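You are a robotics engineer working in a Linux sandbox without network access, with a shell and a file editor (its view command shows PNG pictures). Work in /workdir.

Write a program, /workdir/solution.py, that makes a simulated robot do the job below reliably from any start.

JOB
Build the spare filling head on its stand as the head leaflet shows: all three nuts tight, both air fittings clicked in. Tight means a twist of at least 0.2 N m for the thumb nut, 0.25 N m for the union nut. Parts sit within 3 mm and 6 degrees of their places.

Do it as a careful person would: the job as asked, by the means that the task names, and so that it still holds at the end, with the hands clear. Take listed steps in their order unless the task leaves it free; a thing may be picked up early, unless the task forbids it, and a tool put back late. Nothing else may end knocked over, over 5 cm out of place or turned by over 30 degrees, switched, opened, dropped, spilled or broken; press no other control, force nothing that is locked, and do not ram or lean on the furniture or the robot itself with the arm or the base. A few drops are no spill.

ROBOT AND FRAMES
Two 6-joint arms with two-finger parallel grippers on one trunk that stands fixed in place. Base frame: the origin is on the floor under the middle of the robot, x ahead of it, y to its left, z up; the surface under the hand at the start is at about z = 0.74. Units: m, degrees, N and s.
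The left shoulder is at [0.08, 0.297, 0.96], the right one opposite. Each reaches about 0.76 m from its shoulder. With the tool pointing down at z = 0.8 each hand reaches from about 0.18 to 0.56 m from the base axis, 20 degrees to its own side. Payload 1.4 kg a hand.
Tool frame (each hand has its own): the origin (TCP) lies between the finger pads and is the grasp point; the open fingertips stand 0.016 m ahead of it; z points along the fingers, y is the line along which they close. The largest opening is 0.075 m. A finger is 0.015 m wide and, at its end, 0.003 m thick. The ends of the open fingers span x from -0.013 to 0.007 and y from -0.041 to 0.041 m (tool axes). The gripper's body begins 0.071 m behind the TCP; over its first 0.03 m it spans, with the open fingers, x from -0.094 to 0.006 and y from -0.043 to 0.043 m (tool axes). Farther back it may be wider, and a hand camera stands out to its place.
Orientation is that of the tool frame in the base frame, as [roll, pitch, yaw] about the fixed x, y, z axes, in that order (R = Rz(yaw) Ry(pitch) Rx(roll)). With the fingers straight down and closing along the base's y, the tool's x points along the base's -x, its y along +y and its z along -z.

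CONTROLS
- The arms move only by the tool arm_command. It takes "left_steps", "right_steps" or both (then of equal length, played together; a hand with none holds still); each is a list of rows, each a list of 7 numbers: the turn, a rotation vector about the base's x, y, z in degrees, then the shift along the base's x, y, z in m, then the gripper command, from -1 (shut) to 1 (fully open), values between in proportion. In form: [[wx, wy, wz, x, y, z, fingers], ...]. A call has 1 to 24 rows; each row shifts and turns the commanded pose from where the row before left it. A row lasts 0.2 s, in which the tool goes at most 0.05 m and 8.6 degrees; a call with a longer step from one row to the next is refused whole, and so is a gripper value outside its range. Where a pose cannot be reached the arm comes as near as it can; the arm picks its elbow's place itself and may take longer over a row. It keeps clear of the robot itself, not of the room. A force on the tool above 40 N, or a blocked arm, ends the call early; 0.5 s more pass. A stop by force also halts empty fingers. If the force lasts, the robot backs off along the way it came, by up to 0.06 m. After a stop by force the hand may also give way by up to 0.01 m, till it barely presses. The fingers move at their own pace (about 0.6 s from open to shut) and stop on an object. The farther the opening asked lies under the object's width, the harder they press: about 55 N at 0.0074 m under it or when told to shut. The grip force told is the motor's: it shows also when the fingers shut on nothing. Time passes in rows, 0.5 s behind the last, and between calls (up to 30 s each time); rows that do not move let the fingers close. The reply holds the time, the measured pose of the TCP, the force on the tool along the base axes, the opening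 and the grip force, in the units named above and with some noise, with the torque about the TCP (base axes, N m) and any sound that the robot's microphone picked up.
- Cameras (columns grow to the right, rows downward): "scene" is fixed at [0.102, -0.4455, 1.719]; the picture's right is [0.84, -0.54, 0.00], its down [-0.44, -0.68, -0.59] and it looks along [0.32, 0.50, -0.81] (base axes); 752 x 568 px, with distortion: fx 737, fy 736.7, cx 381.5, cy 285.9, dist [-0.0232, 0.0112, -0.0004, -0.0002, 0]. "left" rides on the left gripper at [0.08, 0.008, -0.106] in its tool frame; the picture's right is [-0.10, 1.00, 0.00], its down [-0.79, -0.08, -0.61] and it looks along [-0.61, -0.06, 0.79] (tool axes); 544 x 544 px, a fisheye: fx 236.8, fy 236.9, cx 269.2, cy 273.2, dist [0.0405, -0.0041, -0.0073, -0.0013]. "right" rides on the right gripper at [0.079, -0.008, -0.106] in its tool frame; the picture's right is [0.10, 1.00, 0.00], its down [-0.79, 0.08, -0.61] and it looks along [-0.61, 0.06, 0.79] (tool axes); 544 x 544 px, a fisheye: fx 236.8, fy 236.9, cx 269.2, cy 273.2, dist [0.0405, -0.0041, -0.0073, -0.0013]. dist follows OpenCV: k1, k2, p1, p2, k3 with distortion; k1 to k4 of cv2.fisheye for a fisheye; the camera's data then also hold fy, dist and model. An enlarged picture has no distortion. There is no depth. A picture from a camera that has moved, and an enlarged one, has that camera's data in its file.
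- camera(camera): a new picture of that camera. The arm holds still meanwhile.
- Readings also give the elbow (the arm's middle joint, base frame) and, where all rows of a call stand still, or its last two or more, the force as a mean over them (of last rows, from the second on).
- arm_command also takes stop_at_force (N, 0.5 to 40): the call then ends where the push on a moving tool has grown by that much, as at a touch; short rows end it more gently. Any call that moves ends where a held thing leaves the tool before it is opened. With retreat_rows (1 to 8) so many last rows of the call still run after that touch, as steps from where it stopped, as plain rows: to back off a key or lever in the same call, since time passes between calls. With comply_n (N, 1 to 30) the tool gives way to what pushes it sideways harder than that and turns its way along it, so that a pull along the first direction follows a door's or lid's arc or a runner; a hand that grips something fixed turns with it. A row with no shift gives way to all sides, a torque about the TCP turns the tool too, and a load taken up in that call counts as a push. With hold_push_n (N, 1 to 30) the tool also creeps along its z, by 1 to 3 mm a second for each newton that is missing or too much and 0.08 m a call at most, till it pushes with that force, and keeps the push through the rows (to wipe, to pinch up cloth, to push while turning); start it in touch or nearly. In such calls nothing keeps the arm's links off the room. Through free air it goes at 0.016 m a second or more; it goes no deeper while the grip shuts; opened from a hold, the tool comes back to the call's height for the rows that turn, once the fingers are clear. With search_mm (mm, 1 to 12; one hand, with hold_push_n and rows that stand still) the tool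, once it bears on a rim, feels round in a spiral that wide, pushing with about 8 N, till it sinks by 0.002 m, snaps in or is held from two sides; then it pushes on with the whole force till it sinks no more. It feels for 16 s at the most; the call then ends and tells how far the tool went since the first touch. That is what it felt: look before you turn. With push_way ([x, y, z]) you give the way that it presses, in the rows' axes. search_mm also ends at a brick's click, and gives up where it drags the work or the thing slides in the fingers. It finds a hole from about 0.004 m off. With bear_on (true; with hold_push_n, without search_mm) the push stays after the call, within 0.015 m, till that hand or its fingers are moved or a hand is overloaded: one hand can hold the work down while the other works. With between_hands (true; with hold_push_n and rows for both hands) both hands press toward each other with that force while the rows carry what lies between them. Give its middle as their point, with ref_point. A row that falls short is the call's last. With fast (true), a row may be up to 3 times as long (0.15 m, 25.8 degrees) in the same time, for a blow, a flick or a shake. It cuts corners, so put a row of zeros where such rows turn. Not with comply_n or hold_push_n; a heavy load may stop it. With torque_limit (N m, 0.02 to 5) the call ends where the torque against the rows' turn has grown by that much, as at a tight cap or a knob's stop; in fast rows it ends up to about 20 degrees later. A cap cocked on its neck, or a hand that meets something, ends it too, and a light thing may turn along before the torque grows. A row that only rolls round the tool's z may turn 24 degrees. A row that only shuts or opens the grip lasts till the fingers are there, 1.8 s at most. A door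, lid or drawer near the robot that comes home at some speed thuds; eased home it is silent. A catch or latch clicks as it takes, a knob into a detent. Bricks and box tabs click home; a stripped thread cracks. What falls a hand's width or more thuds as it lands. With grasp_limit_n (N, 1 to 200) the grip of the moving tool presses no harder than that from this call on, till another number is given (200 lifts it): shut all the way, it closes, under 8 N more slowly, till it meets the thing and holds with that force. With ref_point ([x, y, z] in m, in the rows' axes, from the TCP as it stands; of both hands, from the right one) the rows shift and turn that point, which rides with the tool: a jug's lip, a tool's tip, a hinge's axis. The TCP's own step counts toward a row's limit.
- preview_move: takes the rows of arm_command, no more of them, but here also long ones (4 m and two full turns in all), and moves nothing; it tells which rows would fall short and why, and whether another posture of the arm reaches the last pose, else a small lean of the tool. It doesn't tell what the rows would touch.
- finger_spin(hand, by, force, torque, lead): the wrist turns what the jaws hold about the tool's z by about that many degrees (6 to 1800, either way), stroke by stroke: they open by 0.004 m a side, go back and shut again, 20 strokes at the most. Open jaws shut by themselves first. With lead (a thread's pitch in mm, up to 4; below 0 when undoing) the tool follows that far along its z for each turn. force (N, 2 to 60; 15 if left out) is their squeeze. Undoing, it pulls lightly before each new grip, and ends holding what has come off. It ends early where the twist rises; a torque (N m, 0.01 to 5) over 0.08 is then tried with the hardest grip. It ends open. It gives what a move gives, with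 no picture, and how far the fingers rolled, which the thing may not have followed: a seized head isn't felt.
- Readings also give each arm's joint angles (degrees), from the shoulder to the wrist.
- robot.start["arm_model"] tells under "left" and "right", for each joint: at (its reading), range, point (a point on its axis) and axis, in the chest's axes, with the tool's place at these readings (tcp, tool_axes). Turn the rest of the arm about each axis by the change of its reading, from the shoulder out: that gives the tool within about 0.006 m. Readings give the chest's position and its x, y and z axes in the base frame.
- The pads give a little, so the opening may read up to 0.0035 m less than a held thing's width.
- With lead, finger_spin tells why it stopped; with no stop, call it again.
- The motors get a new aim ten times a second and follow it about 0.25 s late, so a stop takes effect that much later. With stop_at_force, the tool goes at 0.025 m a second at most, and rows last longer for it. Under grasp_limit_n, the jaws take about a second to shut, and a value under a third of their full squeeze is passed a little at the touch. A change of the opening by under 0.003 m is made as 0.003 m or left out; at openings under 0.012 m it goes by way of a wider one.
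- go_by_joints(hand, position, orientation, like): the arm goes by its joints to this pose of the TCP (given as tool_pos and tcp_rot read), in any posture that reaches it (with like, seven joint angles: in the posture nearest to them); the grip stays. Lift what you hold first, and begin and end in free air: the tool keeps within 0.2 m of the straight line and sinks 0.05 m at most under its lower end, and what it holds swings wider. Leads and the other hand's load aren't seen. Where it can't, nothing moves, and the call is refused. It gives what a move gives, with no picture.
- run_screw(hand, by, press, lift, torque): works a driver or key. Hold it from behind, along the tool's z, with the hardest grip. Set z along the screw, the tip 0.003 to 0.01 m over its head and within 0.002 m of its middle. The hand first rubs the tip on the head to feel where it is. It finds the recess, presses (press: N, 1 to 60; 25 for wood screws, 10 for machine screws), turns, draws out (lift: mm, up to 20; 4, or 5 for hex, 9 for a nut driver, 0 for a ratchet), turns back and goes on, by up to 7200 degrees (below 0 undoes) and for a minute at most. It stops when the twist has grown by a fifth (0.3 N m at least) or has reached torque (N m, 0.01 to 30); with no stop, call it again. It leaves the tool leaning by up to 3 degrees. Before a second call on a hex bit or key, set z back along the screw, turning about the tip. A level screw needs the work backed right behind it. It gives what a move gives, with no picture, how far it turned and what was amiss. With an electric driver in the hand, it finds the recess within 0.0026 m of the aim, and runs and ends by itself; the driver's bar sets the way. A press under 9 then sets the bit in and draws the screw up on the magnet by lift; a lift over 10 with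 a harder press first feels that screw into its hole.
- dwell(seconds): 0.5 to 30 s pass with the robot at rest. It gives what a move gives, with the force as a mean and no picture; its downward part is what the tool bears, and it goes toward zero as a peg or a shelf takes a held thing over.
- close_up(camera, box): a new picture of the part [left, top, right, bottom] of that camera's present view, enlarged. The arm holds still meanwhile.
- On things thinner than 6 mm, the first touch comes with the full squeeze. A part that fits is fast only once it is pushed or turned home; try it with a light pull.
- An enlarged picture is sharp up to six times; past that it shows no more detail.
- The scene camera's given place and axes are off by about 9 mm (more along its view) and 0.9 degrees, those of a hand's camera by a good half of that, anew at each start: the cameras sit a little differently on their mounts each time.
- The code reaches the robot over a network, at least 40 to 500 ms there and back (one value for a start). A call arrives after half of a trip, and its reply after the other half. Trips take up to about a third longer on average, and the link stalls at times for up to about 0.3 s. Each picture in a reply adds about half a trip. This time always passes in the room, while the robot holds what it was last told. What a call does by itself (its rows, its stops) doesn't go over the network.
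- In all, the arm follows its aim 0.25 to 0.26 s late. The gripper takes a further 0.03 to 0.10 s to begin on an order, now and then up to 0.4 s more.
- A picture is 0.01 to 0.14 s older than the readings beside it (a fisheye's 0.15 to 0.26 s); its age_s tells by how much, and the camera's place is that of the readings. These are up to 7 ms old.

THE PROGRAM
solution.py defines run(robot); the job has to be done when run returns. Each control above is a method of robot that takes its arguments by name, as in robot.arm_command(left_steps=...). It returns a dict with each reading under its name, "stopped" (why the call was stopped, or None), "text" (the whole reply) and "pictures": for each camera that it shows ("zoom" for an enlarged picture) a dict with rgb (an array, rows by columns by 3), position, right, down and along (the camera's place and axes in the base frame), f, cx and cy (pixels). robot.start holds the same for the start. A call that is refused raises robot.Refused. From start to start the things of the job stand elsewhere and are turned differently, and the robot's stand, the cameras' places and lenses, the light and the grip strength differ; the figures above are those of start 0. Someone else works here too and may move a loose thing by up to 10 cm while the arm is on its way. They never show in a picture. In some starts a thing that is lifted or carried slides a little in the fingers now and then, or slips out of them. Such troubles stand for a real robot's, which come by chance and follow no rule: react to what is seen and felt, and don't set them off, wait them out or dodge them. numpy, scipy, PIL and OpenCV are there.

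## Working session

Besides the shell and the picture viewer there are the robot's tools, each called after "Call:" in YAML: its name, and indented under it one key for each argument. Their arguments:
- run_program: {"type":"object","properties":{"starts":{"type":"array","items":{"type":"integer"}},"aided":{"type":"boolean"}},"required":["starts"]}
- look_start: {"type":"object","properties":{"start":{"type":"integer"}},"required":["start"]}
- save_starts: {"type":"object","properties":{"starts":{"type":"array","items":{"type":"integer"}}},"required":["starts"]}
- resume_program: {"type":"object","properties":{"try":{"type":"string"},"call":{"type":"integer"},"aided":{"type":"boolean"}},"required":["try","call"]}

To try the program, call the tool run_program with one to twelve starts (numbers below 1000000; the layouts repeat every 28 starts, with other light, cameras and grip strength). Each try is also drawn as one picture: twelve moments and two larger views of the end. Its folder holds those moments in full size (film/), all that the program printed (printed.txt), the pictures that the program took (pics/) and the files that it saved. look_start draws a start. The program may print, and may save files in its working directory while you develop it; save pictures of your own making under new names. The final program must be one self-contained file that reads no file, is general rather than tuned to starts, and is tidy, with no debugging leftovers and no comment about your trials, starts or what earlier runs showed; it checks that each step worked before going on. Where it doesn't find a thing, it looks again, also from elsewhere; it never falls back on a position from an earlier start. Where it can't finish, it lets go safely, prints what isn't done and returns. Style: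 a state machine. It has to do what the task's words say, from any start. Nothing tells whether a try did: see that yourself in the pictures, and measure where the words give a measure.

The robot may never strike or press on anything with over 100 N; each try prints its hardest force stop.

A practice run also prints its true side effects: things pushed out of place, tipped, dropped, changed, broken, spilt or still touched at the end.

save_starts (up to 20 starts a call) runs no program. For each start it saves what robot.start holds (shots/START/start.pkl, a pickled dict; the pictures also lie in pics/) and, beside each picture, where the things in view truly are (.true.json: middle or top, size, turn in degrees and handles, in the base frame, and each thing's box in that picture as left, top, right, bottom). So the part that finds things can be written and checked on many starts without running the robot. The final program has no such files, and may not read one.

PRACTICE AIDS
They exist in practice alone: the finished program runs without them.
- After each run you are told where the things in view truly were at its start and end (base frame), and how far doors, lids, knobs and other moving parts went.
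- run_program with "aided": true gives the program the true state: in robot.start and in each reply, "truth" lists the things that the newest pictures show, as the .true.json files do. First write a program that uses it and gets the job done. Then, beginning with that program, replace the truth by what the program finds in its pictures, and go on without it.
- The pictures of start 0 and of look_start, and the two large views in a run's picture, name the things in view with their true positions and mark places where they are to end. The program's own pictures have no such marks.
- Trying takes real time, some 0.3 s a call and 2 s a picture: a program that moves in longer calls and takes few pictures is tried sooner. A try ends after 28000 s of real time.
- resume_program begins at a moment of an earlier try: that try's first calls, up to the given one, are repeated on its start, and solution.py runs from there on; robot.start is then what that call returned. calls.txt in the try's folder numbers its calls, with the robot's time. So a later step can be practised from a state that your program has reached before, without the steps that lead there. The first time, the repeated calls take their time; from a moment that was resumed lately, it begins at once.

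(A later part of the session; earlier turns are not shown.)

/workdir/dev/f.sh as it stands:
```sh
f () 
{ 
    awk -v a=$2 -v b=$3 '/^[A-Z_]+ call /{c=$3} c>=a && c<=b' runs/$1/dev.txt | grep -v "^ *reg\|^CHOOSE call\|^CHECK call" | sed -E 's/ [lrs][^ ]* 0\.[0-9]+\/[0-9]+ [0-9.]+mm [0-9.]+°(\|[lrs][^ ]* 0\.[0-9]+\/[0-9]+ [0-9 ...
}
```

```bash
cd /workdir && cat src/c_models.py src/g_parts.py
```

```text
# --------------------------------------------------------------------------
# The bench and the parts (mm). World axes: the origin is on the table under
# the middle of the stand, x runs along it to the valve's end, z is up.
# --------------------------------------------------------------------------

NOTHING, BEIGE, GREY, SLATE, STEEL, LIGHT, WHITE, BLACK, NAVY, BLUE, RED, OCHRE, YELLOW, BROWN, DARK, PRINT = range(16)
POST_X, VALVE_X, WINDOW_X, EYE_X = 115, 35, -36, -80


def rod(radius, bottom, top, paint, at=(0, 0)):
    return Lathe([(0, bottom, paint), (radius, bottom), (radius, top), (0, top)], at)


def ring(inner, outer, height, paint):
    return Lathe([(inner, 0, paint), (outer, 0), (outer, height), (inner, height)])


def box(xs, ys, zs):
    return list(itertools.product(xs, ys, zs))


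def fitting(spigot, collar, paint):
    return Shape(Lathe([(0, 0, STEEL), (spigot - 1, 0), (spigot, 1), (spigot, 9), (collar, 9), (collar, 13.5),
                        (collar - 0.7, 13.5, paint), (collar - 0.7, 28.5, STEEL), (collar - 0.6, 31),
                        (2, 31, DARK), (2, 20), (0, 20)]))


TABLE = Shape(Slab(np.array([[1300, 430], [-428, 430], [-428, -269.5], [1300, -269.5]]), 0, 0, BEIGE))
STAND = Shape(Slab(rectangle(279.5, 100, 8), 0, 8, GREY),
              Slab(rectangle(93.5, 68, 4, (VALVE_X, 0)), 8, 13, BLACK, [rectangle(81.7, 56, 0, (VALVE_X, 0))]),
              Slab(rectangle(70, 16, 0, (-59.6, -35.6)), 8.2, 8.2, YELLOW),
              *[rod(4.5, 8, 10.5, STEEL, (x, y)) for x in (-128, 128) for y in (-38, 38)])
POST = Shape(Lathe([(0, 8, STEEL), (14.2, 8), (14.2, 12), (9.9, 12), (9.9, 78), (3.95, 78), (3.95, 113),
                    (2.8, 114.2), (0, 114.2)]))
HOLDER = Shape(Slab(rectangle(130, 240, 6), 0, 22, SLATE, [rectangle(33, 29, 0, (30, 0))],
                    [(-35, 85, 11.2), (35, 85, 9), (-35, -85, 6.3), (35, -85, 4.3), (-40, 0, 3.3)]))
REST = Shape(*[Slab(rectangle(7, 60, 0, (x, 0)), 0, 8, LIGHT) for x in (-12, 12)], Slab(rectangle(17, 10), 0, 4, LIGHT))
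LEAFLET_EDGES = Shape(Wire([(-210.5, 0, 2), (210.5, 0, 2), (210.5, 151, 263), (-210.5, 151, 263), (-210.5, 0, 2)]))
LEAFLET = Shape(Hull(box((-211, 211), (0, 6), (0,)) + box((-211, 211), (152, 156), (263,)), PRINT),
                Hull(box((-211, 211), (2, 200), (0, 2)), NOTHING))
SURROUNDINGS = Shape(Hull(box((-428, 1300), (-269.5, 430), (-300, -0.2)), NOTHING),
                     Hull(box((-1400, -470), (-38, 450), (-700, 1300)), NOTHING),
                     Hull(box((560, 1000), (-200, 420), (0, 120)), NOTHING),
                     Hull(box((-1400, 1400), (428, 500), (-700, 1300)), NOTHING))

BUFFER = Shape(ring(4.5, 11, 12, BLACK))
DISH = Shape(Slab(rectangle(80, 54, 5), 0, 18, NAVY, [rectangle(76.4, 50.4, 3.2)]),
             Hull(box((-38.2, 38.2), (-25.2, 25.2), (0, 2)), NAVY))
PLATE = Shape(Slab(rectangle(260, 60, 5), 0, 10, LIGHT, [rectangle(33, 29, 0, (WINDOW_X, 0))],
                   [(POST_X, 0, 4.5), (-POST_X, 0, 4.5), (EYE_X, 0, 6.3), (VALVE_X, 0, 24.9)]),
              *[rod(2.3, 10, 16.7, STEEL, (VALVE_X + x, 0)) for x in (-32, 32)])
THUMB_NUT = Shape(Lathe([(4.2, 0, OCHRE), (7.5, 0), (7.5, 7.4), (12.9, 7.4), (12.9, 19.9), (4.2, 19.9, DARK)]))
VALVE_BODY = Shape(Lathe([(11.3, 0, STEEL), (23, 0), (24.4, 1.5), (24.4, 54.5), (28, 54.5), (28, 58.3), (24.4, 58.3),
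                          (24.4, 78.8), (21, 78.8, DARK), (21, 4), (11.3, 4)]),
                   *[Slab(rectangle(14, 22.2, 0, (side * 31.4, 0)), 54.5, 62.5, STEEL, [], [(side * 32.2, 0, 3)])
                     for side in (-1, 1)])
LINER = Shape(Lathe([(6, 0, WHITE), (9, 0), (10.5, 2), (10.5, 16), (19, 16), (20.4, 18), (20.4, 103),
                     (15, 103, LIGHT), (15, 30), (6, 20, DARK)]))
STEM = Shape(Lathe([(0, 0, STEEL), (7.7, 0), (8.7, 1), (8.7, 26), (5, 26), (5, 56.2), (14.2, 56.2), (14.2, 59.6),
                    (5, 59.6), (5, 96.8), (3.8, 98), (0, 98)]))
GASKET = Shape(ring(21, 24.4, 5, RED))
SPRING = Shape(Lathe([(10.4, 0, STEEL), *[(12.4, 5.1 * coil) for coil in range(6)], (10.4, 25.5)]))
SPRING_WIRE = Shape(Coil(11.5, 1.9, [(0, 1.1), (0.76, 2), (4.91, 23.5), (5.67, 24.4)], STEEL))
CYLINDER = Shape(Lathe([(0, 10, LIGHT), (21, 10), (21, 0), (24.5, 0), (24.5, 14), (20, 14), (20, 22, NAVY),
                        (20, 34, LIGHT), (20, 48), (4.3, 48), (4.3, 38), (0, 38)]))
UNION_NUT = Shape(Lathe([(25, 0, STEEL), (29.2, 0), (29.2, 30.7), (28.6, 33.8), (20.5, 33.8), (20.5, 30.5),
                         (25, 30.5)]))
PHOTO_EYE = Shape(Lathe([(0, 0, STEEL), (5, 0), (5.9, 1), (5.9, 20), (8.3, 20), (8.3, 23.7), (7.35, 23.7, YELLOW),
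                         (7.35, 43.8), (5.5, 45.9), (0, 45.9)]))
CAP_GRIPPER = Shape(Slab(rectangle(42, 38), 58.8, 63.3, LIGHT), Slab(rectangle(31.8, 27.8), 22, 58.8, LIGHT),
                    Slab(rectangle(31.8, 27.8), 63.3, 80, LIGHT, [], [(0, 0, 3.3)]),
                    *[Slab(rectangle(10.7, 22, 0, (x, 0)), 0, 22, BROWN) for x in (-9.7, 9.7)])
BLACK_FITTING = fitting(2.9, 7, BLACK)
BLUE_FITTING = fitting(3.9, 8, BLUE)
SHELVES = (TABLE, STAND, HOLDER, REST, PLATE, DISH)


# --------------------------------------------------------------------------
# The job: what goes where, in the leaflet's order
# --------------------------------------------------------------------------

class Kind:
    """A kind of part. Lengths are given in mm, angles in degrees.

    seat: height of its foot once it is fitted. pinches: where the fingertips
    go, as a point, the turn of the hand, the width and a cost. gates: heights over the
    seat at which it enters a close fit. rests: the tilts at which it can lie.
    folds: how many turns about its axis look alike (0: all). drop: how far
    over the seat the fingers have to let go. nose: the height on the part
    that has to meet the first gate. thread: its length and pitch. torque:
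    what counts as tight. hoop: it is pinched by its wall. coil: its wire.
    """
    TILTS = np.array([*range(-130, 141, 10), 35, 45, 55, 160]) * DEG

    def __init__(self, name, shape, weight, seat, pinches, gates, rests, folds=0, squeeze=200, drop=0, nose=0,
                 thread=(0, 0), torque=0, click=False, hoop=False, coil=None):
        self.name, self.shape, self.weight, self.folds, self.squeeze = name, shape, weight, folds, squeeze
        self.seat, self.gates, self.drop, self.click = seat * MM, np.array(gates) * MM, drop * MM, click
        (self.thread, self.pitch), self.torque, self.hoop = np.array(thread) * MM, torque, hoop
        self.nose, self.coil = nose * MM, coil
        self.turn = min(1.5 * DEG, 0.6 * MM / shape.radius * (1 if folds else 2))
        self.pinches = [(np.array(point) * MM, turn * DEG, width * MM, cost) for point, turn, width, cost in pinches]
        self.turns = hinge(2, np.linspace(0, 2 * math.pi, folds or 24, endpoint=False))
        self.points = shape.creases(max(4 * MM, shape.radius / 6))[:, :3]
        self.rests = [self.resting(rot(EY * tilt * DEG) @ rot(EZ * roll * DEG)) for tilt in rests
                      for roll in ((0, 90) if folds and tilt % 180 else (0,))]

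    def resting(self, rotation):
        """The pose with this rotation on the table, its middle over the origin."""
        middle = rotation @ self.shape.middle
        return pose((-middle[0], -middle[1], -(self.points @ rotation[2]).min()), rotation)

    def grips(self):
        """Poses of the tool in the part's axes, with the width held and a cost."""
        found = []
        for (point, turn, width, cost), tilt in itertools.product(self.pinches, self.TILTS):
            rise = (6 * abs(math.sin(tilt)) + 4.5 * max(math.cos(tilt), 0)) * MM
            T = pose(point + EZ * rise, leaning(turn, tilt)) @ pose(-PAD + EZ * 2 * MM * (width > 35 * MM and tilt > 1))
            fingers = both_fingers(width + 6 * MM)
            if self.hoop or self.shape.distance(apply(T, np.vstack([fingers, HAND_BALLS])[:, :3])).min() > 1.5 * MM:
                found.append((T, width, cost))
        return [np.array(column) for column in zip(*found)]

    def apart(self, poses, T):
        """How far the part's ends lie from where they are at pose T, for each of some poses."""
        ends = self.shape.corners[[0, -1]] * (1 if self.folds else EZ)
        return np.linalg.norm(apply_each(poses, ends) - apply(T, ends), axis=2).max(1)

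    def nearest(self, goal, T):
        """Of the poses that look like the goal, the one nearest to T."""
        if not self.folds:
            return pose(goal[:3, 3], rot(swing(T[:3, 2], goal[:3, 2])) @ T[:3, :3])
        return max(goal @ self.turns, key=lambda option: option[:3, 0] @ T[:3, 0])


def around(height, width, turns=(0,), at=(0, 0), cost=0):
    return [((*at, height), turn, width, cost) for turn in turns]


def fitting_pinches(width):
    return around(16, width) + around(10, width + 1.4, cost=2) + around(23.5, width, cost=2)


DISH_PINCHES = [pinch for aside in (0, -1, 1) for turns, at in (((90, 270), (39.1, 13 * aside)), ((0, 180), (26 * aside, 26.1)))
                for pinch in around(8 + 3 * abs(aside), 1.8, turns, at, 3 * abs(aside))]
GRIPPER_PINCHES = [pinch for height, cost in ((67, 0), (42, 2)) for width, turn in ((31.8, 90), (27.8, 0))
                   for pinch in around(height, width, [turn], cost=cost)]
BUFFERS = Kind("buffer", BUFFER, 0.05, 78, around(2.5, 22), [36], [0, 90], squeeze=11)
THUMB_NUTS = Kind("thumb nut", THUMB_NUT, 0.55, 100, around(8.5, 26), [14], [0, 54, 90, 180], thread=(7, 1.25), torque=0.2)
STEPS = [
    (BUFFERS, -POST_X, None),
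    (BUFFERS, POST_X, None),
    (Kind("drip dish", DISH, 0.2, 8, DISH_PINCHES + around(6, 54, cost=5), [5], [0, 90, 180], folds=2), VALVE_X, None),
    (Kind("carrier plate", PLATE, 3.2, 90, around(1, 31, (90, 270), (-4, 0)) + around(1, 60, (0, 180), (-4, 0)),
          [24], [0], folds=1), 0, None),
    (THUMB_NUTS, -POST_X, None),
    (THUMB_NUTS, POST_X, None),
    (Kind("valve body", VALVE_BODY, 3.5, 45.3, around(66, 49, range(0, 180, 15)) + around(30, 49, (0, 90), cost=2),
          [54.5, 6.7], [0, 90, 180], folds=2), VALVE_X, PLATE),
    (Kind("nozzle liner", LINER, 1.1, 33, around(92, 41) + around(55, 41, cost=2), [74.5], [0, 58, 70, 82, 90, 180], drop=2, nose=16), VALVE_X, VALVE_BODY),
    (Kind("valve stem", STEM, 1.0, 54.5, around(86, 10) + around(14, 17.4, cost=2), [25], [0, 83], nose=30), VALVE_X, LINER),
    (Kind("valve gasket", GASKET, 0.03, 124, around(1.3, 3.4, (0, 180), (0, 22.7)), [12], [0], drop=10.7, hoop=True), VALVE_X, LINER),
    (Kind("valve spring", SPRING, 0.05, 114.1, around(19, 25) + around(22, 25, cost=1.5), [22], [0, 90],
          drop=4, coil=SPRING_WIRE), VALVE_X, LINER),
    (Kind("air cylinder", CYLINDER, 1.5, 129, around(33, 40), [7], [0, 97, 180]), VALVE_X, LINER),
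    (Kind("union nut", UNION_NUT, 2.0, 113.6, around(18, 58.5), [33.4], [0, 90, 180], nose=30, thread=(4.5, 1.5), torque=0.25), VALVE_X, CYLINDER),
    (Kind("photo eye", PHOTO_EYE, 0.2, 80, around(30, 14.7), [20], [0, 93]), EYE_X, PLATE),
    (Kind("cap gripper", CAP_GRIPPER, 1.4, 41.7, GRIPPER_PINCHES, [58.3, 36.3], [0, 85, 180], folds=2), WINDOW_X, PLATE),
    (Kind("black air fitting", BLACK_FITTING, 0.05, 112.8, fitting_pinches(12.6), [9], [91, 0, 180], click=True),
     WINDOW_X, CAP_GRIPPER),
    (Kind("blue air fitting", BLUE_FITTING, 0.05, 168.3, fitting_pinches(14.6), [9], [91, 0, 180], click=True),
     VALVE_X, CYLINDER),
]


class Part(Body):
    """A part of the job, to be fitted into its host. Its pose T is None while its place is unknown."""

    def __init__(self, kind, x, host):
        super().__init__(kind.shape, None)
        self.kind, self.host, self.drawn = kind, host, pose((x * MM, 0, kind.seat))
        self.seated, self.firm, self.done, self.handled = False, not (kind.thread or kind.click), False, 0

    @property
    def seat(self):
        """Its place as drawn, shifted by the play that its host has taken up."""
        if self.host is None or not self.host.seated:
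            return self.drawn
        mouth = np.append(self.drawn[:2, 3], self.host.kind.seat + self.host.shape.high[2])
        play = apply(self.host.T @ inv(self.host.kind.nearest(self.host.drawn, self.host.T)), mouth) - mouth
        return shifted(self.drawn, np.clip(play, -1.5 * MM, 1.5 * MM) * [1, 1, 0])

    @property
    def entered(self):
        """Tells if it is in its seat, or on its way into it."""
        shift, turn = gap(self.kind.nearest(self.seat, self.T), self.T)
        return norm(shift[:2]) < 7 * MM and -8 * MM < shift[2] < self.kind.gates[0] + 3 * MM and norm(turn) < 20 * DEG

    @property
    def cocked(self):
        """Tells if it is a ring that hangs askew on its host."""
        shift = gap(self.seat, self.T)[0]
        return self.kind.hoop and norm(shift[:2]) < 3.5 * MM and abs(shift[2]) < 9 * MM

    def sight(self, views, bodies, spread):
        """The best match of the part near its supposed pose; a coil is tried in several turns."""
        coil, others = self.kind.coil, [body for body in bodies if body is not self]
        guesses = [Body(coil, self.T @ turn) for turn in self.kind.turns[::3]] if coil else [self]
        if coil:
            spread = np.vstack([spread, twists(turns=[self.T[:3, 2] * 12 * DEG])])
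        return max((Sighting(views, guess, others).fit(spread, 2 if coil else 5) for guess in guesses), key=lambda seen: seen.credit)

    def adopt(self, seen):
        """Takes the pose of a sighting if that is sure, and tells if it is."""
        if seen.credit > 0.39:
            self.T = self.kind.nearest(seen.T, self.T)
        return seen.credit > 0.39

    def floor(self, T):
        return apply(T, self.kind.points)[:, 2].min()


class World:
    """All that is known to be on and around the bench."""
    AREA = np.array([[-428, -270], [550, 320]]) * MM

    def __init__(self):
        self.table, self.stand = Body(TABLE, pose()), Body(STAND, pose())
        self.posts = [Body(POST, pose(EX * x * MM)) for x in (-POST_X, POST_X)]
        self.holder, self.rest = Body(HOLDER, pose((-0.26, -0.05, 0))), Body(REST, pose((0.29, -0.16, 0)))
        self.bench = [self.stand, *self.posts, self.holder, self.rest, self.table]
        self.surroundings, self.leaflet = Body(SURROUNDINGS, pose()), Body(LEAFLET, pose(EY * 0.1))
        self.parts = []
        for kind, x, host in STEPS:
            self.parts.append(Part(kind, x, next((part for part in self.parts if part.shape is host), None)))

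    def due(self):
        """The part whose turn it is, or None."""
        return next((part for part in self.parts if not part.done), None)

    def fixed(self, but=None):
        return self.bench + [part for part in self.parts if part.seated and part is not but]

    def loose(self):
        return [part for part in self.parts if part.T is not None and not part.seated]

    def bodies(self, *but):
        return [*self.bench, self.leaflet] + [part for part in self.parts if part.T is not None and part not in but]

    def before(self, part):
        """The bench as it will be when it is this part's turn, without the loose parts."""
        return [*self.bench, self.leaflet] + [Body(p.shape, p.drawn) for p in self.parts[:self.parts.index(part)]]

    def grid(self, step):
        xs, ys = (np.arange(low + step / 2, high, step) for low, high in self.AREA.T)
        return np.stack([*np.meshgrid(xs, ys), np.zeros((len(ys), len(xs)))], -1)
```

```bash
cd /workdir && cat src/f_arm.py; . dev/f.sh; f 038_start40 840 946 200
```

```text
# --------------------------------------------------------------------------
# Moving an arm whose joints are soft and stick
# --------------------------------------------------------------------------

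class Trouble(Exception):
    """A step did not go as planned."""


class Stop(Trouble):
    """The robot ended a move early."""


class Arm:
    """Drives one arm by its joints. All poses are in world axes."""
    STIFFNESS = np.array([80, 80, 80, 10, 10, 10])
    BIAS = np.array([[0, -0.15, -0.23, 0.17, 0, 0], [0, 0, 0.28, -0.27, 0.4, 0]]) * DEG
    DRAG = np.array([[0.63, 1.22, 1.18, 1.41, 1.18, 1.0], [0, 2.7, 0.3, 0.39, 0, 0]]) * DEG
    YIELD = np.array([0.35, 0.65, 0.5, 0.4, 0.4, 0.42])
    SCATTER = np.array([0.1, 0.2, 0.2, 0.05, 0.05, 0.06]) * DEG
    STRIDE = np.array([5, 5, 6, 8, 8, 8]) * DEG
    FOLDED = np.array([0, -40, 35, 75, 0, 0]) * DEG
    JOINTS = np.arange(6)

    def __init__(self, robot, hand, calibration):
        self.robot, self.hand, self.calibration = robot, hand, calibration
        self.chain = calibration.chains[hand]
        self.mate, self.part, self.hold, self.heard = None, None, np.eye(4), ""
        self.park = self.FOLDED + np.eye(6)[0] * math.copysign(88 * DEG, self.chain.foot[1])
        self.read(robot.start)
        self.aim, self.commanded, self.grip = self.q, self.chain.tool(self.q), OPEN
        self.drag, self.kick = np.zeros((2, 6)), np.full((2, 6), 1.33)

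    def read(self, reply):
        self.reply, self.q = reply, self.chain.read(reply, self.hand)
        self.opening = reply[self.hand + "_opening"]
        self.heard += reply.get("heard") or ""
        if self.part is not None:
            self.part.T = self.T @ self.hold

    def carry(self, part):
        """From now on this part (or nothing) rides with the tool."""
        self.part = part
        if part is not None:
            self.hold = inv(self.T) @ part.T

    def frames(self, q=None):
        return self.calibration.frames(self.hand, self.q if q is None else q)

    @property
    def T(self):
        return self.frames()[-1]

    @property
    def foot(self):
        return apply(self.calibration.base, self.chain.foot) * [1, 1, 0]

    @property
    def parked(self):
        return abs(self.q - self.park).max() < 5 * DEG

    @property
    def outreach(self):
        """How much farther out than read the wrist stands, since it is bent more than read."""
        return 0.2 * self.calibration.offsets[self.hand][3]

    def room(self, q):
        """The angle left to the joints' ends and to a straight elbow, both as read and truly."""
        bend = q[..., 2:3] - Chain.STRAIGHT
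        straighter = bend - np.sqrt(np.maximum(bend ** 2 - 4 * self.outreach / Chain.UPPER, 0))
        true = q + self.calibration.offsets[self.hand] + straighter * [0, 0.5, -1, 0.5, 0, 0]
        return np.minimum(self.chain.room(q), self.chain.room(true))

    def off_trunk(self, postures, opening, enough):
        """How far the arm keeps from the robot's trunk, both as read and truly."""
        trunk = Body(TRUNK, pose(EX * max(0, -self.outreach)))
        return clearance(*arm_balls(self.chain.frames(postures), opening), [trunk], enough)

    def solve(self, T):
        return self.calibration.solve(self.hand, T)

    def jacobian(self, q, point):
        """Twist of the tool about one of its points, for each joint."""
        return carry(self.frames(q)[-1][:3, :3] @ point) @ self.calibration.jacobian(self.hand, q)

    def strain(self, q, force, point):
        """How far the aim must lead the joints for a point of the tool to exert this force."""
        return self.jacobian(q, point)[:3].T @ force / self.STIFFNESS

    def slack(self, q):
        """The aim at which the joints rest in the middle of their friction."""
        aim = q + self.BIAS[0] + self.BIAS[1] * Calibration.levers(q)
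        if self.part is None:
            return aim
        return aim + self.strain(q, EZ * self.part.kind.weight, apply(self.hold, self.part.shape.middle))

    def rows(self, aims):
        """The rows that lead through these aims, each with the aim and the commanded pose that it ends on."""
        lowest = np.maximum(self.chain.low, [-9, -9, Chain.STRAIGHT + 10 * DEG, -9, -9, -9])
        ahead = [np.clip(aim, lowest, self.chain.high) for aim in aims[::-1]]
        here, T, rows = self.aim, self.commanded, []
        while ahead:
            shift, turn = gap(T, self.chain.tool(ahead[-1]))
            if norm(shift) > 49 * MM or norm(turn) > 8.5 * DEG:
                ahead.append((here + ahead[-1]) / 2)
            else:
                shift, turn = shift.round(4), (turn / DEG).round(2)
                here, T = ahead.pop(), pose(T[:3, 3] + shift, rot(turn * DEG) @ T[:3, :3])
                rows.append(([*map(float, (*turn, *shift)), float(2 * self.grip / OPEN - 1)], here, T))
        return rows

    def send(self, aims, **options):
        rows = self.rows(aims)
        for batch in np.array_split(np.arange(len(rows)), math.ceil(len(rows) / 24)):
            reply = self.robot.arm_command(**{self.hand + "_steps": [rows[index][0] for index in batch]}, **options)
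            self.read(reply)
            self.mate.read(reply)
            self.aim, self.commanded = rows[batch[-1]][1:]
            if reply["stopped"] or any("out of reach" in key for key in reply):
                self.retake()
                self.mate.retake()
                raise Stop(f"the {self.hand} arm {reply['stopped'] or 'fell short'}")

    def retake(self):
        """Aims the arm at where it is, so that its aim is known."""
        position, orientation, angles = (self.reply[self.hand + key] for key in ("_tool_pos", "_tcp_rot", "_joint angles"))
        self.aim = self.q
        self.commanded = pose(position, Rotation.from_euler("xyz", orientation, degrees=True).as_matrix())
        self.read(self.robot.go_by_joints(hand=self.hand, position=position, orientation=orientation, like=angles))

    def fingers(self, opening, force=200):
        self.grip = float(np.clip(opening, 0, OPEN))
        self.send([self.aim], grasp_limit_n=force)

    def lead(self, q, step):
        """How far the aim must run ahead of the joints for them to slide along a step."""
        drag = self.DRAG[0] + self.DRAG[1] * Calibration.levers(q) + self.drag[(step > 0) * 1, self.JOINTS]
        return np.clip(step / (0.1 * DEG), -1, 1) * drag

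    def track(self, postures, pace):
        """Aims that draw the joints through these postures, slowly at first and at the end."""
        postures = np.array([self.q, *postures])
        steps = np.diff(postures, axis=0)
        lengths = []
        for q, step in zip(postures, steps):
            twist = self.chain.jacobian(q + step / 2) @ step
            lengths.append(max(*abs(step) / self.STRIDE, norm(twist[:3]) / (38 * MM), norm(twist[3:]) / (7 * DEG), 1e-6))
        marks = np.cumsum([0, *lengths]) / pace
        speeds = np.array([0.1, 0.5] + [1] * max(0, math.ceil(marks[-1] - 1.45)) + [0.6, 0.2, 0.05])
        aims = []
        for mark in np.cumsum(speeds) * marks[-1] / speeds.sum():
            leg = min(np.searchsorted(marks, mark), len(steps)) - 1
            q = postures[leg] + steps[leg] * (mark - marks[leg]) * pace / lengths[leg]
            aims.append(self.slack(q) + self.lead(q, steps[leg]))
        return aims

    def glide(self, postures, pace=1.0, free=True):
        """Moves through these postures; in free air it learns the friction from where it ends."""
        last = postures[-1] - [self.q, *postures][-2]
        self.send(self.track(postures, pace) + [self.slack(postures[-1])])
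        if free:
            short = np.clip((postures[-1] - self.q) * np.sign(last), -0.6 * DEG, 0.6 * DEG)
            self.drag[(last > 0) * 1, self.JOINTS] += 0.15 * short * (abs(last) > DEG)

    def line(self, goal):
        """Postures along the straight way to a pose."""
        T = self.T
        shift, turn = gap(T, goal)
        count = math.ceil(max(norm(shift) / (25 * MM), norm(turn) / (10 * DEG), 0.1))
        return list(self.solve(np.array([between(T, goal, (k + 1) / count) for k in range(count)])))

    def nudge(self, step):
        """Shifts the joints by a small step, with a brief tug that just overcomes their friction."""
        before, side, way = self.q, ((step > 0) * 1, self.JOINTS), np.sign(step)
        tug = self.kick[side] * self.lead(before, way) + step / self.YIELD
        with contextlib.suppress(Stop):
            self.send([self.slack(before) + tug, self.slack(before + step)])
        moved = (self.q - before) * way
        short = np.clip((abs(step) - moved) / self.YIELD / self.DRAG[0], -0.4, 0.4)
        stuck = moved < np.minimum(0.04 * DEG, abs(step) / 2)
        self.kick[side] = np.clip(self.kick[side] + abs(way) * (0.25 * short + 0.06 * stuck), 0.9, 1.8)

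    def settle(self, goal, point, way=EZ, across=MM, along=1.5 * MM, turn=1.5 * DEG, tries=8, sink=np.inf):
        """Nudges the arm till a point of the tool is where the goal has it, or has sunk too far under that."""
        def weights(across):
            W = np.eye(6) / turn
            W[:3, :3] = np.eye(3) / across + np.outer(way, way) * (1 / along - 1 / across)
            return W

        def best_step(W, joints):
            options = []
            for count in range(1, len(joints) + 1):
                for some in map(list, itertools.combinations(joints, count)):
                    A, step = W @ J[:, some], np.zeros(6)
                    step[some] = np.linalg.lstsq(A, W @ miss, rcond=None)[0]
                    left = norm(W @ (miss - J @ step))
                    options.append((left ** 2 + norm(A * self.SCATTER[some]) ** 2 / 2, left, step))
            return min(options, key=lambda option: option[0])[1:]

        for attempt in range(tries + 1):
            T, J = self.T, self.jacobian(self.q, point)
            miss = np.concatenate([apply(goal, point) - apply(T, point), gap(T, goal)[1]])
            if norm(weights(across) @ miss) < 1:
                return True
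            if attempt == tries or miss[2] > sink:
                return False
            left, step = best_step(weights(across), (3, 4, 5))
            if left > 0.75 and attempt < tries - 3:
                step = best_step(weights(max(across, 2.5 * MM)), range(6))[1]
            if abs(step).max() > 1.2 * DEG:
                self.glide([self.q + step], pace=0.3, free=False)
            else:
                self.nudge(step)

    def relax(self):
        self.send([self.slack(self.q)])

    def press(self, postures, point, force, shake=0.0, rounds=1, pace=0.3):
        """Moves through these postures and ends bearing down on a point, shaking the wrist if asked."""
        q = postures[-1]
        aims, push = self.track(postures, pace), self.strain(q, -EZ * force, point)
        firm = aims[-1] + push
        aims += [aims[-1] + push * share for share in np.linspace(0, 1, 2 + int(force / 5))[1:]]
        if shake:
            firm[3:] = (self.slack(q) + push)[3:]
            sway = abs(self.lead(q, np.ones(6))) + shake
            for k in range(1, 6 * rounds + 1):
                aims.append(firm + sway * min(1, k / 4) * [0, 0, 0, math.cos(k), math.sin(k), math.cos(1.6 * k)])
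        self.send(aims + [firm])

    def stroke(self, postures, point, force):
        """Turns a nut through these postures, bearing down on it; gives the torque read at the end."""
        self.send([aim + self.strain(aim, -EZ * force, point) for aim in self.track(postures[1:], 1)])
        return self.reply[self.hand + "_moment"][2]
CARRY call 848 t 1681.3 cpu 163
INSERT call 849 t 1686.1 cpu 164
  measure #57 sup 0.57 0.84/727 moved [ 0.6  -0.51  1.27] [ 0.07 -0.3   0.01] off [ 3.89 -2.12 24.11] [-0.08 -0.54  0.  ] true-est [ 1.1 -0.7  0.4] tilt 0 yaw -42 foot 149
   settle left True [-0.61  0.34 -2.16] -> [-0.36 -0.35 -1.01] [-0.27  0.13  0.  ] 3.7s
  measure #58 sup 0.57 0.82/709 moved [-1.35  0.44  0.17] [-0.13  0.37  0.01] off [-0.59  1.46 18.12] [ 0.14  0.24 -0.  ] true-est [ 0.6 -0.3  0.4] tilt 1 yaw -41 foot 142
   settle left True [ 1.03 -0.73 -1.19] -> [-0.22 -0.32 -1.63] [ 0.06  0.24 -0.04] 8.7s
  measure #59 sup 0.56 0.81/729 moved [-0.04 -0.2  -0.36] [0.01 0.2  0.01] off [ 0.61  0.86 18.19] [-0.05 -0.04 -0.  ] true-est [ 1.4 -0.7  0.3] tilt 0 yaw -41 foot 142
   press [1] [0.] F [-2.4, 0.6, 1.8] off [ 0.06 -0.51  9.83] [-0.96  0.53  0.  ] true-est [ 0.9 -0.4  1.7] tilt 1 yaw -41 foot 134
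RELEASE call 871 t 1717.4 cpu 167
   settle left True [1.3 0.  1.5] -> [-0.04  0.31 -0.41] [-0.25 -0.36 -0.15] 5.0s
   fingers [0.01] 15.0 0.0
CHECK: the valve gasket is 5.6 mm and 15 degrees off
TAMP call 881 t 1727.1 cpu 170
   settle left True [ -2.32   1.25 -15.58] -> [ 0.08 -0.36  0.31] [-0.57  0.26  0.01] 6.9s
   settle left True [ 0.08 -0.36 -5.69] -> [0.12 0.15 0.56] [-0.43  0.28  0.01] 2.1s
   settle left False [ 0.12  0.15 -4.44] -> [0.61 0.29 0.27] [-0.5   0.18 -0.  ] 9.9s
   press [4] [0.] F [-0.1, 0.7, 10.3] [ 34.64  -1.41 137.6 ]
   press [9] [0.6] F [-1.6, 0.4, 10.3] [ 32.48  -0.3  136.96]
   press [15] [1.6] F [0.5, 1.0, 17.8] [ 34.69  -2.04 136.06]
   fingers [0.06] 56.0 0.2
CHECK: the valve gasket is 5.4 mm and 14 degrees off
TAMP call 906 t 1768.6 cpu 172
   settle left True [ 1.57  1.31 -5.65] -> [-0.18 -0.12 -1.67] [ 0.09 -0.05  0.03] 7.8s
   settle left True [-0.18 -0.12 -7.67] -> [-0.13 -0.41 -0.83] [-0.07 -0.21  0.08] 7.0s
   settle left True [-0.13 -0.41 -5.83] -> [-0.36 -0.19  0.09] [ 0.09  0.14 -0.02] 3.2s
   press [4] [0.] F [1.8, -1.2, 6.5] [ 34.11  -0.92 138.86]
   press [9] [0.6] F [-4.8, 1.3, 12.0] [ 32.13  -0.19 137.19]
   press [15] [1.6] F [-0.2, 0.3, 20.4] [ 35.    -2.27 136.11]
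   fingers [0.06] 56.0 0.1
CHECK: the valve gasket is 5.7 mm and 14 degrees off
TAMP call 930 t 1806.9 cpu 175
   settle left True [ 0.97 -0.92 -9.13] -> [0.12 0.28 1.51] [ 0.   -0.19  0.11] 4.1s
   settle left True [ 0.12  0.28 -4.49] -> [ 0.05  0.24 -1.04] [-0.01 -0.16 -0.1 ] 5.1s
   settle left True [ 0.05  0.24 -6.04] -> [-0.35 -0.38  0.69] [-0.21 -0.06 -0.09] 2.0s
   press [4] [0.] F [1.3, -1.5, 11.7] [ 32.77   0.13 138.76]
   press [9] [0.6] F [-0.1, 0.1, 13.3] [ 35.01  -1.79 137.46]
   press [15] [1.6] F [1.7, -1.7, 19.7] [ 32.14  -0.35 135.79]
   fingers [0.06] 55.8 0.1
CHECK: the valve gasket is 5.3 mm and 13 degrees off
```

```bash
cd /workdir && ls dev; ls runs | awk -F_ '{print $1}' | uniq -c | tr '\n' ' '; grep -il gasket dev/*.py dev/*.md dev/*.txt 2>/dev/null; cat src/j_plan.py
```

```text
all.pkl
an_arm.py
ba.py
bias.py
cal.pkl
cases.py
ck.py
det0.py
drift.py
ed.py
exp1.py
exp2.py
exp3.py
exp4.py
exp5.py
exp7.py
exp_head.py
exp_survey.py
f.sh
fake.py
final.py
fit_all.py
fit_board.py
fit_fing.py
fit_parts.py
fit_parts0.py
fit_stand.py
fit_stand2.py
found
fric.pkl
kin0.py
lay.py
leaf.png
leaf.py
lib.py
lint.py
m.png
m0.png
m1.png
mem.sh
mk.sh
o.png
ov.sh
over.sh
paints.pkl
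paints.py
par.sh
parts.pkl
plot.py
s.sh
scene.pkl
show.sh
show_found.py
sim_plan.py
spy.py
spy_job.py
stop11.py
stress.py
strokes.pkl
sv.py
t.py
t2.py
times.py
true.py
      1 002       1 003       2 004       4 006       1 007       2 008       1 009       1 010       2 011      12 012       1 013       1 014       1 015       1 016       1 017       3 018      12 019       4 020       1 021       1 022       6 023       6 024       2 025       2 026       1 027       8 028       8 029       1 030       1 031       8 032       1 033       1 034       1 035       1 036       1 037       8 038 dev/fit_all.py
dev/fit_parts.py
dev/lay.py
dev/lib.py
dev/spy_job.py


# --------------------------------------------------------------------------
# Planning: grips, places to set a part down, and ways through the air
# --------------------------------------------------------------------------

HOVER = 28 * MM


@dataclasses.dataclass
class Move:
    """One carry of a part: the tool's poses at both ends, and the part's pose at the end."""
    cost: float
    part: Part
    arm: Arm
    width: float
    opening: float
    grip: np.ndarray
    place: np.ndarray
    goal: np.ndarray
    final: bool
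    tight: bool = False
    origin: np.ndarray = None
    setbacks: int = 0


class Planner:
    MARGINS = np.array([9, 5.5, 3]) * MM
    SKEWS = np.array([0, -22, 22, -44, 44, -67, 67, 90]) * DEG
    ROOMY, AIRY = 8 * MM, 18 * MM

    def __init__(self, arms, calibration, world):
        self.arms, self.calibration, self.world = arms, calibration, world
        self.daring, self.failures = 0, []

    def slack(self, arm, postures, opening, bodies, enough, floor=None, load=()):
        """How far the arm keeps clear beyond its margins; fingertips may come down to a floor."""
        centres, radii = arm_balls(arm.frames(postures), opening, load)
        if floor is not None:
            centres[..., 2] += np.clip(floor + 9 * MM - centres[..., 2], 0, 4.5 * MM) * (radii < 2.6 * MM)
        free = clearance(centres, radii, [*bodies, self.world.surroundings], enough)
        return np.minimum(free, arm.off_trunk(postures, opening, enough))

    def entry(self, part):
        """The height over its seat at which a part is well clear of what it goes into."""
        lifts = np.arange(0, 140, 2) * MM
        points = apply(part.drawn, part.kind.points) + lifts[:, None, None] * EZ
        far = clearance(points, np.zeros(points.shape[1]), self.world.before(part), 20 * MM)
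        return lifts[far < 11 * MM].max()

    def effort(self, arm, tools, lifts):
        """How awkward these tool poses are for an arm, and its postures there at each lift."""
        postures = arm.solve(np.stack([shifted(tools, EZ * lift) for lift in lifts], -3))
        room = arm.room(postures).min(-1)
        cost = 2 * np.maximum(0, 1 - room / (22 * DEG)) ** 2 + postures[..., 0, 4:] ** 2 @ [0.5, 0.25]
        return np.where(room > (2 if self.daring else 4.5) * DEG, cost + self.distrust(arm, tools), np.inf), postures

    def distrust(self, arm, tools):
        """A cost for tool poses like those with which an arm has lately failed."""
        return sum(2 * np.exp(3 * (np.einsum("...ij,ij", tools[..., :3, :3], T[:3, :3]) - 3))
                   * (np.linalg.norm((tools - T)[..., :2, 3], axis=-1) < 60 * MM) for who, T in self.failures if who is arm)

    def tools(self, part, T, skews):
        """For each grip of a part at pose T: the tool's poses, and how far each is askew to a lying part."""
        grips = part.kind.grips[0][:, None]
        if part.kind.folds or abs(T[2, 2]) > 0.9:
            return T @ part.kind.turns @ grips, np.zeros(len(part.kind.turns))
        tools = T @ hinge(2, bearing(T[2, :2]) + np.array([0, math.pi])) @ grips
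        tools, skews = np.repeat(tools @ pose(PAD), len(skews), 1), np.tile(skews, 2)
        tools[..., :3, :3] = hinge(2, skews)[:, :3, :3] @ tools[..., :3, :3]
        return tools @ pose(-PAD), abs(skews)

    def holds(self, arm, part, T, lift, bodies=None, seat=False, wanted=True):
        """For each grip of a part at pose T: the least cost, the tool's pose, the opening and if it is a tight place."""
        grips, widths, costs = part.kind.grips
        tools, skews = self.tools(part, T, self.SKEWS if T is part.T else [0])
        cost, postures = self.effort(arm, tools, np.linspace(0, 1, 3) ** 1.5 * lift)
        cost[(abs(tools[..., 2, 1]) > 0.2) | (tools[..., 2, 2] > 0.2) | ~np.reshape(wanted, (-1, 1))] = np.inf
        cost += ((np.arccos(np.clip(-tools[..., 2, 2], -1, 1)) - 20 * DEG) / ((40 if seat else 60) * DEG)) ** 2
        cost += costs[:, None] + skews / (11 * DEG)
        lengths = np.ptp(part.shape.corners[:, 2]) + 2 * abs((grips @ pose(PAD))[:, 2, 3:] - part.shape.middle[2])
        spans = np.minimum((widths[:, None] + 16 * MM * np.sin(skews)) / np.cos(skews),
                           widths[:, None] * np.cos(skews) + lengths.round(2) * np.sin(skews))
        cost[spans > OPEN - 6 * MM] = np.inf
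        openings, tight = np.zeros(cost.shape), np.zeros(cost.shape, bool)
        fitted = seat or (T is part.T and part.entered)
        floor = np.inf if fitted else part.floor(T)
        for span in np.unique(spans[np.isfinite(cost)]) if bodies is not None else ():
            chosen, tried = np.nonzero(np.isfinite(cost) & (spans == span)), np.minimum(span + 2 * self.MARGINS, OPEN)
            slack = np.array([self.slack(arm, postures[chosen].reshape(-1, 6), opening, bodies, self.ROOMY, floor)
                              .reshape(-1, 3).min(1) for opening in tried])
            slack = np.minimum.accumulate(slack[::-1])[::-1]
            crowding = 2 * (1 - slack / self.ROOMY) ** 2 + [[0.3 * fitted], [0.3 * (not fitted)], [2]] - np.minimum(slack, 0) / MM
            crowding[slack < -(2 + self.daring) * MM * (T is part.T)] = np.inf
            cost[chosen] += crowding.min(0)
            openings[chosen], tight[chosen] = tried[crowding.argmin(0)], crowding.min(0) > 1.8
        best = np.arange(len(cost)), cost.argmin(1)
        return cost[best], tools[best], openings[best], tight[best]

    def seat_holds(self, arm, part, bodies):
        T = shifted(part.drawn, EZ * part.kind.drop)
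        return self.holds(arm, part, T, self.entry(part) - part.kind.drop, bodies, seat=True)

    @functools.lru_cache(maxsize=40)
    def later_holds(self, arm, part):
        return self.seat_holds(arm, part, self.world.before(part))

    @staticmethod
    def move(part, arm, pick, place, goal, final):
        best = (pick[0] + place[0]).argmin()
        return Move(pick[0][best] + place[0][best], part, arm, part.kind.grips[1][best], pick[2][best],
                    inv(part.T) @ pick[1][best], place[1][best], goal, final, pick[3][best])

    def direct(self, part, bodies):
        """The best move that takes a part straight to its seat; its cost may be infinite."""
        moves = []
        for arm in self.arms.values():
            pick = self.holds(arm, part, part.T, HOVER, bodies)
            moves.append(self.move(part, arm, pick, self.seat_holds(arm, part, bodies), part.seat, True))
        return min(moves, key=lambda move: move.cost)

    def onward(self, part, T, bodies=None):
        """The cost of taking a part from pose T to its seat when its turn has come, or else of standing it up."""
        costs, standing_up = [], np.where((part.kind.grips[0][:, 2, 2] < -0.55) & (T[2, 2] < 0.9), 9, np.inf)
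        for arm in self.arms.values():
            seat = np.minimum(self.later_holds(arm, part)[0], standing_up)
            costs.append((self.holds(arm, part, T, HOVER, bodies, wanted=np.isfinite(seat))[0] + seat).min())
        return min(costs)

    def spots(self, part):
        """Free places on the table, each with a cost for how cramped it is."""
        cells = self.world.grid(15 * MM).reshape(-1, 3)
        columns = cells[:, None] + np.array([4, 20, 60])[:, None] * EZ * MM
        things = [body for body in self.world.bodies(part) if body is not self.world.table]
        free = np.minimum(clearance(columns, np.zeros(3), things, 0.2), (cells[:, :2] - self.world.AREA[0]).min(1))
        free -= np.sort(part.shape.high - part.shape.low)[1] / 2
        shoulders = np.array([apply(self.calibration.base, arm.chain.foot) for arm in self.arms.values()])
        away = np.linalg.norm((cells[:, None] - shoulders)[..., :2], axis=-1)
        cost = 2 * np.maximum(0, 1 - free / (45 * MM)) ** 2
        rank = np.where(free > 12 * MM, cost + (away.min(1) / 0.1 - 3.6) ** 2 + away.max(1) / 0.3, np.inf)
        found = []
        while len(found) < 10 and np.isfinite(rank.min()):
            found.append((cells[rank.argmin()], cost[rank.argmin()]))
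            rank[np.linalg.norm(cells - found[-1][0], axis=1) < 60 * MM] = np.inf
        return found

    def stage(self, part, keep_clear=None):
        """The best move that sets a part down where it can be taken to its seat from, or None."""
        bodies = self.world.bodies(part)
        picks = {arm: self.holds(arm, part, part.T, HOVER, bodies) for arm in self.arms.values()}
        picks = {arm: pick for arm, pick in picks.items() if np.isfinite(pick[0]).any()}
        things = [body for body in bodies if body is not self.world.table]
        rests = [rest for rest in part.kind.rests if rest[2, 2] > 0.9 or (abs(rest[2, 2]) < 0.13 and part.T[2, 2] < 0.9)]
        options = []
        for (spot, cramped), rest in itertools.product(self.spots(part) if picks else (), rests):
            period = 360 if rest[2, 2] < 0.9 else 360 // (part.kind.folds or 360)
            for turn in range(0, period, 30):
                T = hinge(2, turn * DEG, spot) @ rest
                points = apply(T, part.kind.points)
                if clearance(points[None], np.zeros(len(points)), things, 20 * MM)[0] < 10 * MM:
                    continue
                if keep_clear is not None and norm(spot - keep_clear) < 0.15:
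                    continue
                onward = self.onward(part, T)
                for arm, pick in picks.items() if np.isfinite(onward) else ():
                    options.append((cramped + onward + (pick[0] + self.holds(arm, part, T, HOVER)[0]).min(), cramped, arm, T))
        moves, later = [], self.world.before(part) + [p for p in self.world.loose() if p is not part]
        for hope, cramped, arm, T in sorted(options, key=lambda option: option[0])[:40]:
            if not np.isfinite(hope) or len(moves) == 5:
                break
            place = self.holds(arm, part, T, HOVER, bodies, wanted=np.isfinite(picks[arm][0]))
            move = self.move(part, arm, picks[arm], place, T, False)
            if np.isfinite(move.cost):
                move.cost += cramped + self.onward(part, T, later)
            if np.isfinite(move.cost):
                moves.append(move)
        return min(moves, key=lambda move: move.cost, default=None)

    def aside(self, move):
        """Changes a move so that it sets the part down in a free place, lying as it does now."""
        arm, part = move.arm, move.part
        spots, cramped = zip(*self.spots(part))
        under = np.append(part.middle[:2], part.floor(part.T))
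        motions = np.concatenate([hinge(2, np.arange(0, 360, 30) * DEG, spot) for spot in spots]) @ pose(-under)
        cost, postures = self.effort(arm, motions @ arm.T, (0, HOVER))
        slack = self.slack(arm, postures[:, 0], move.opening, self.world.bodies(part), self.ROOMY, 0)
        best = motions[(cost + np.repeat(cramped, 12) + 9 * (1 - slack / self.ROOMY) ** 2).argmin()]
        move.goal, move.place, move.final = best @ part.T, best @ arm.T, False

    def unblock(self, part):
        """A move that takes away the nearest loose part that hems this one in, or None."""
        near = sorted((p for p in self.world.loose() if p is not part), key=lambda p: norm(p.middle - part.middle))
        for hope in (self.direct, self.any_hold):
            for count, neighbour in enumerate(near):
                if np.isfinite(hope(part, self.world.bodies(part, *near[:count + 1])).cost):
                    move = self.stage(neighbour, keep_clear=part.middle)
                    if move:
                        return move
        return None

    def any_hold(self, part, bodies):
        picks = [(arm, self.holds(arm, part, part.T, HOVER, bodies)) for arm in self.arms.values()]
        return min((self.move(part, arm, pick, pick, part.T, False) for arm, pick in picks), key=lambda move: move.cost)

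    def in_the_way(self, part):
        """Tells if a loose part has to be moved before the head is built up over it or in front of it."""
        points = abs(apply(part.T, part.kind.points))
        if ((points[:, 0] < 134 * MM) & (points[:, 1] < 42 * MM)).any():
            return True
        later = self.any_hold(part, self.world.before(part)).cost
        return later > self.any_hold(part, self.world.before(self.world.parts[0])).cost + 1.5

    def plan(self, part):
        """The next move toward seating a part, with narrower margins if need be; or None."""
        for self.daring in (0, 1.5, 3):
            move = self.next_move(part)
            if move:
                break
        self.daring = 0
        return move

    def next_move(self, part):
        direct = self.direct(part, self.world.bodies(part))
        staged = self.stage(part) if direct.cost > 6 else None
        if staged and staged.cost < direct.cost + 1 - 2 * part.handled:
            return staged
        return direct if np.isfinite(direct.cost) else self.unblock(part)

    def sweep(self, part):
        """The best stroke round a nut, as a move with a grip for each 10 degrees."""
        angles, options = np.arange(720, 0, -10) * DEG, []
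        for arm, (grip, width, _) in itertools.product(self.arms.values(), zip(*part.kind.grips)):
            if grip[0, 2] > -0.1 and grip[2, 2] < -0.49:
                tools, opening = hinge(2, angles) @ grip, min(width + 22 * MM, OPEN)
                postures = arm.solve(part.drawn @ tools)
                friction = abs(np.gradient(postures, 10 * DEG, axis=0)) @ (Arm.STIFFNESS * Arm.DRAG[0])
                free = (arm.room(postures) > 9 * DEG) & (abs(postures[:, 4]) < 65 * DEG) & (friction < 3.5)
                free &= arm.room(arm.solve(shifted(part.drawn, EZ * HOVER) @ tools)) > 3 * DEG
                free &= self.slack(arm, postures, opening, self.world.bodies(part), self.ROOMY, part.kind.seat) > 0
                for run in ndimage.find_objects(ndimage.label(free)[0]):
                    spare = max(0, len(tools[run]) - 17) // 2
                    run = slice(run[0].start + spare, run[0].stop - spare)
                    if len(tools[run]) > 5:
                        cost = 5 * friction[run].mean() - len(tools[run]) + 2 * self.distrust(arm, tools[run][0])
                        options.append(Move(cost, part, arm, width, opening, tools[run], None, part.seat, True))
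        if not options:
            raise Trouble(f"no room to turn the {part.kind.name}")
        return min(options, key=lambda move: move.cost)

    def straddle(self, part):
        """The best move that sets the fingertips on a cocked ring, beside its host and halfway up its slope."""
        grips, widths, costs = part.host.kind.grips
        turns = hinge(2, np.arange(0, 360, 15) * DEG, part.seat[:3, 3] + EZ * (part.host.kind.seat - part.kind.seat + 4 * MM))
        tools, opening, options = (turns[:, None] @ grips[costs == 0]).reshape(-1, 4, 4), widths[0] + 3.2 * MM, []
        askew = (tools[:, :3, 1] @ heading(bearing(part.T[:3, 2]))) ** 4
        for arm in self.arms.values():
            cost, postures = self.effort(arm, tools, (0, HOVER))
            slack = self.slack(arm, postures[:, 0], opening, self.world.bodies(part, part.host), 2 * MM)
            cost += 5 * askew + 6 * (1 + tools[:, 2, 2]) - np.minimum(slack, 0) / MM
            options.append(Move(cost.min(), part, arm, opening, opening, None, tools[cost.argmin()], part.seat, True))
        return min(options, key=lambda move: move.cost)

    @staticmethod
    def ladder(arm, q):
        """Ways out of a posture: straight up by more and more, and then also back; the tool leans where it has to."""
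        T = arm.frames(q)[-1]
        back = (arm.foot - T[:3, 3]) * [1, 1, 0]
        leans, aheads = np.array(list(itertools.product(np.arange(-30, 60, 3) * DEG, (0, 15 * MM)))).T
        tools = np.array([shifted(turned(T, np.cross(EZ, unit(back)) * lean, apply(T, PAD)), EY * ahead)
                          for lean, ahead in zip(leans, aheads)])

        def rung(shift):
            postures = arm.solve(shifted(tools, shift))
            ease = np.minimum(arm.room(postures) / (4 * DEG), arm.off_trunk(postures, OPEN, 10 * MM) / (10 * MM))
            best = postures[(ease - abs(leans) * 0.2 / shift[2] - aheads / 0.05).argmax()]
            return np.clip(best, arm.chain.low + 4 * DEG, arm.chain.high - 4 * DEG)

        ways, up = [[q]], [q]
        for lift in np.array([25, 55, 95, 140, 190, 245, 300]) * MM:
            if T[2, 3] + lift < 0.36:
                up = up + [rung(EZ * lift)]
                ways += [up, up + [rung(EZ * lift + back * max(0, 1 - 0.3 / norm(back)))]]
        return ways

    def route(self, arm, goal):
        """Postures that lead an arm to this one clear of everything, or None."""
        mate = arm.mate
        bodies = self.world.bodies(arm.part) + arm_bodies(mate.frames(), mate.opening)
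        load = [np.insert(apply(arm.hold, arm.part.kind.points), 3, 0, axis=1)] if arm.part else []

        @functools.cache
        def slack(a, b):
            postures = np.linspace(a, b, 2 + int(max(abs(np.subtract(a, b)) * [3, 3, 2, 1.5, 1, 1]) / (6 * DEG)))
            return self.slack(arm, postures, max(arm.opening, arm.grip), bodies, self.AIRY, load=load).min()

        def length(way):
            return (abs(np.diff(way, axis=0)) / Arm.STRIDE).max(1).sum()

        def climbs(way):
            least = min(slack(way[0], way[0]) - 1.5 * MM, 3 * MM)
            return all(slack(a, b) >= least for a, b in itertools.pairwise(way))

        outs, ins = ([way for way in (list(map(tuple, way)) for way in self.ladder(arm, q)) if climbs(way)]
                     for q in (arm.q, goal))
        ways = sorted(itertools.product(outs, ins), key=lambda pair: length(pair[0] + pair[1][::-1]))
        for wanted in (self.AIRY, self.AIRY / 2, 2 * MM):
            for out, home in ways:
                if slack(out[-1], home[-1]) >= wanted:
                    return list(np.array(out[1:] + home[::-1]))
        return None
```

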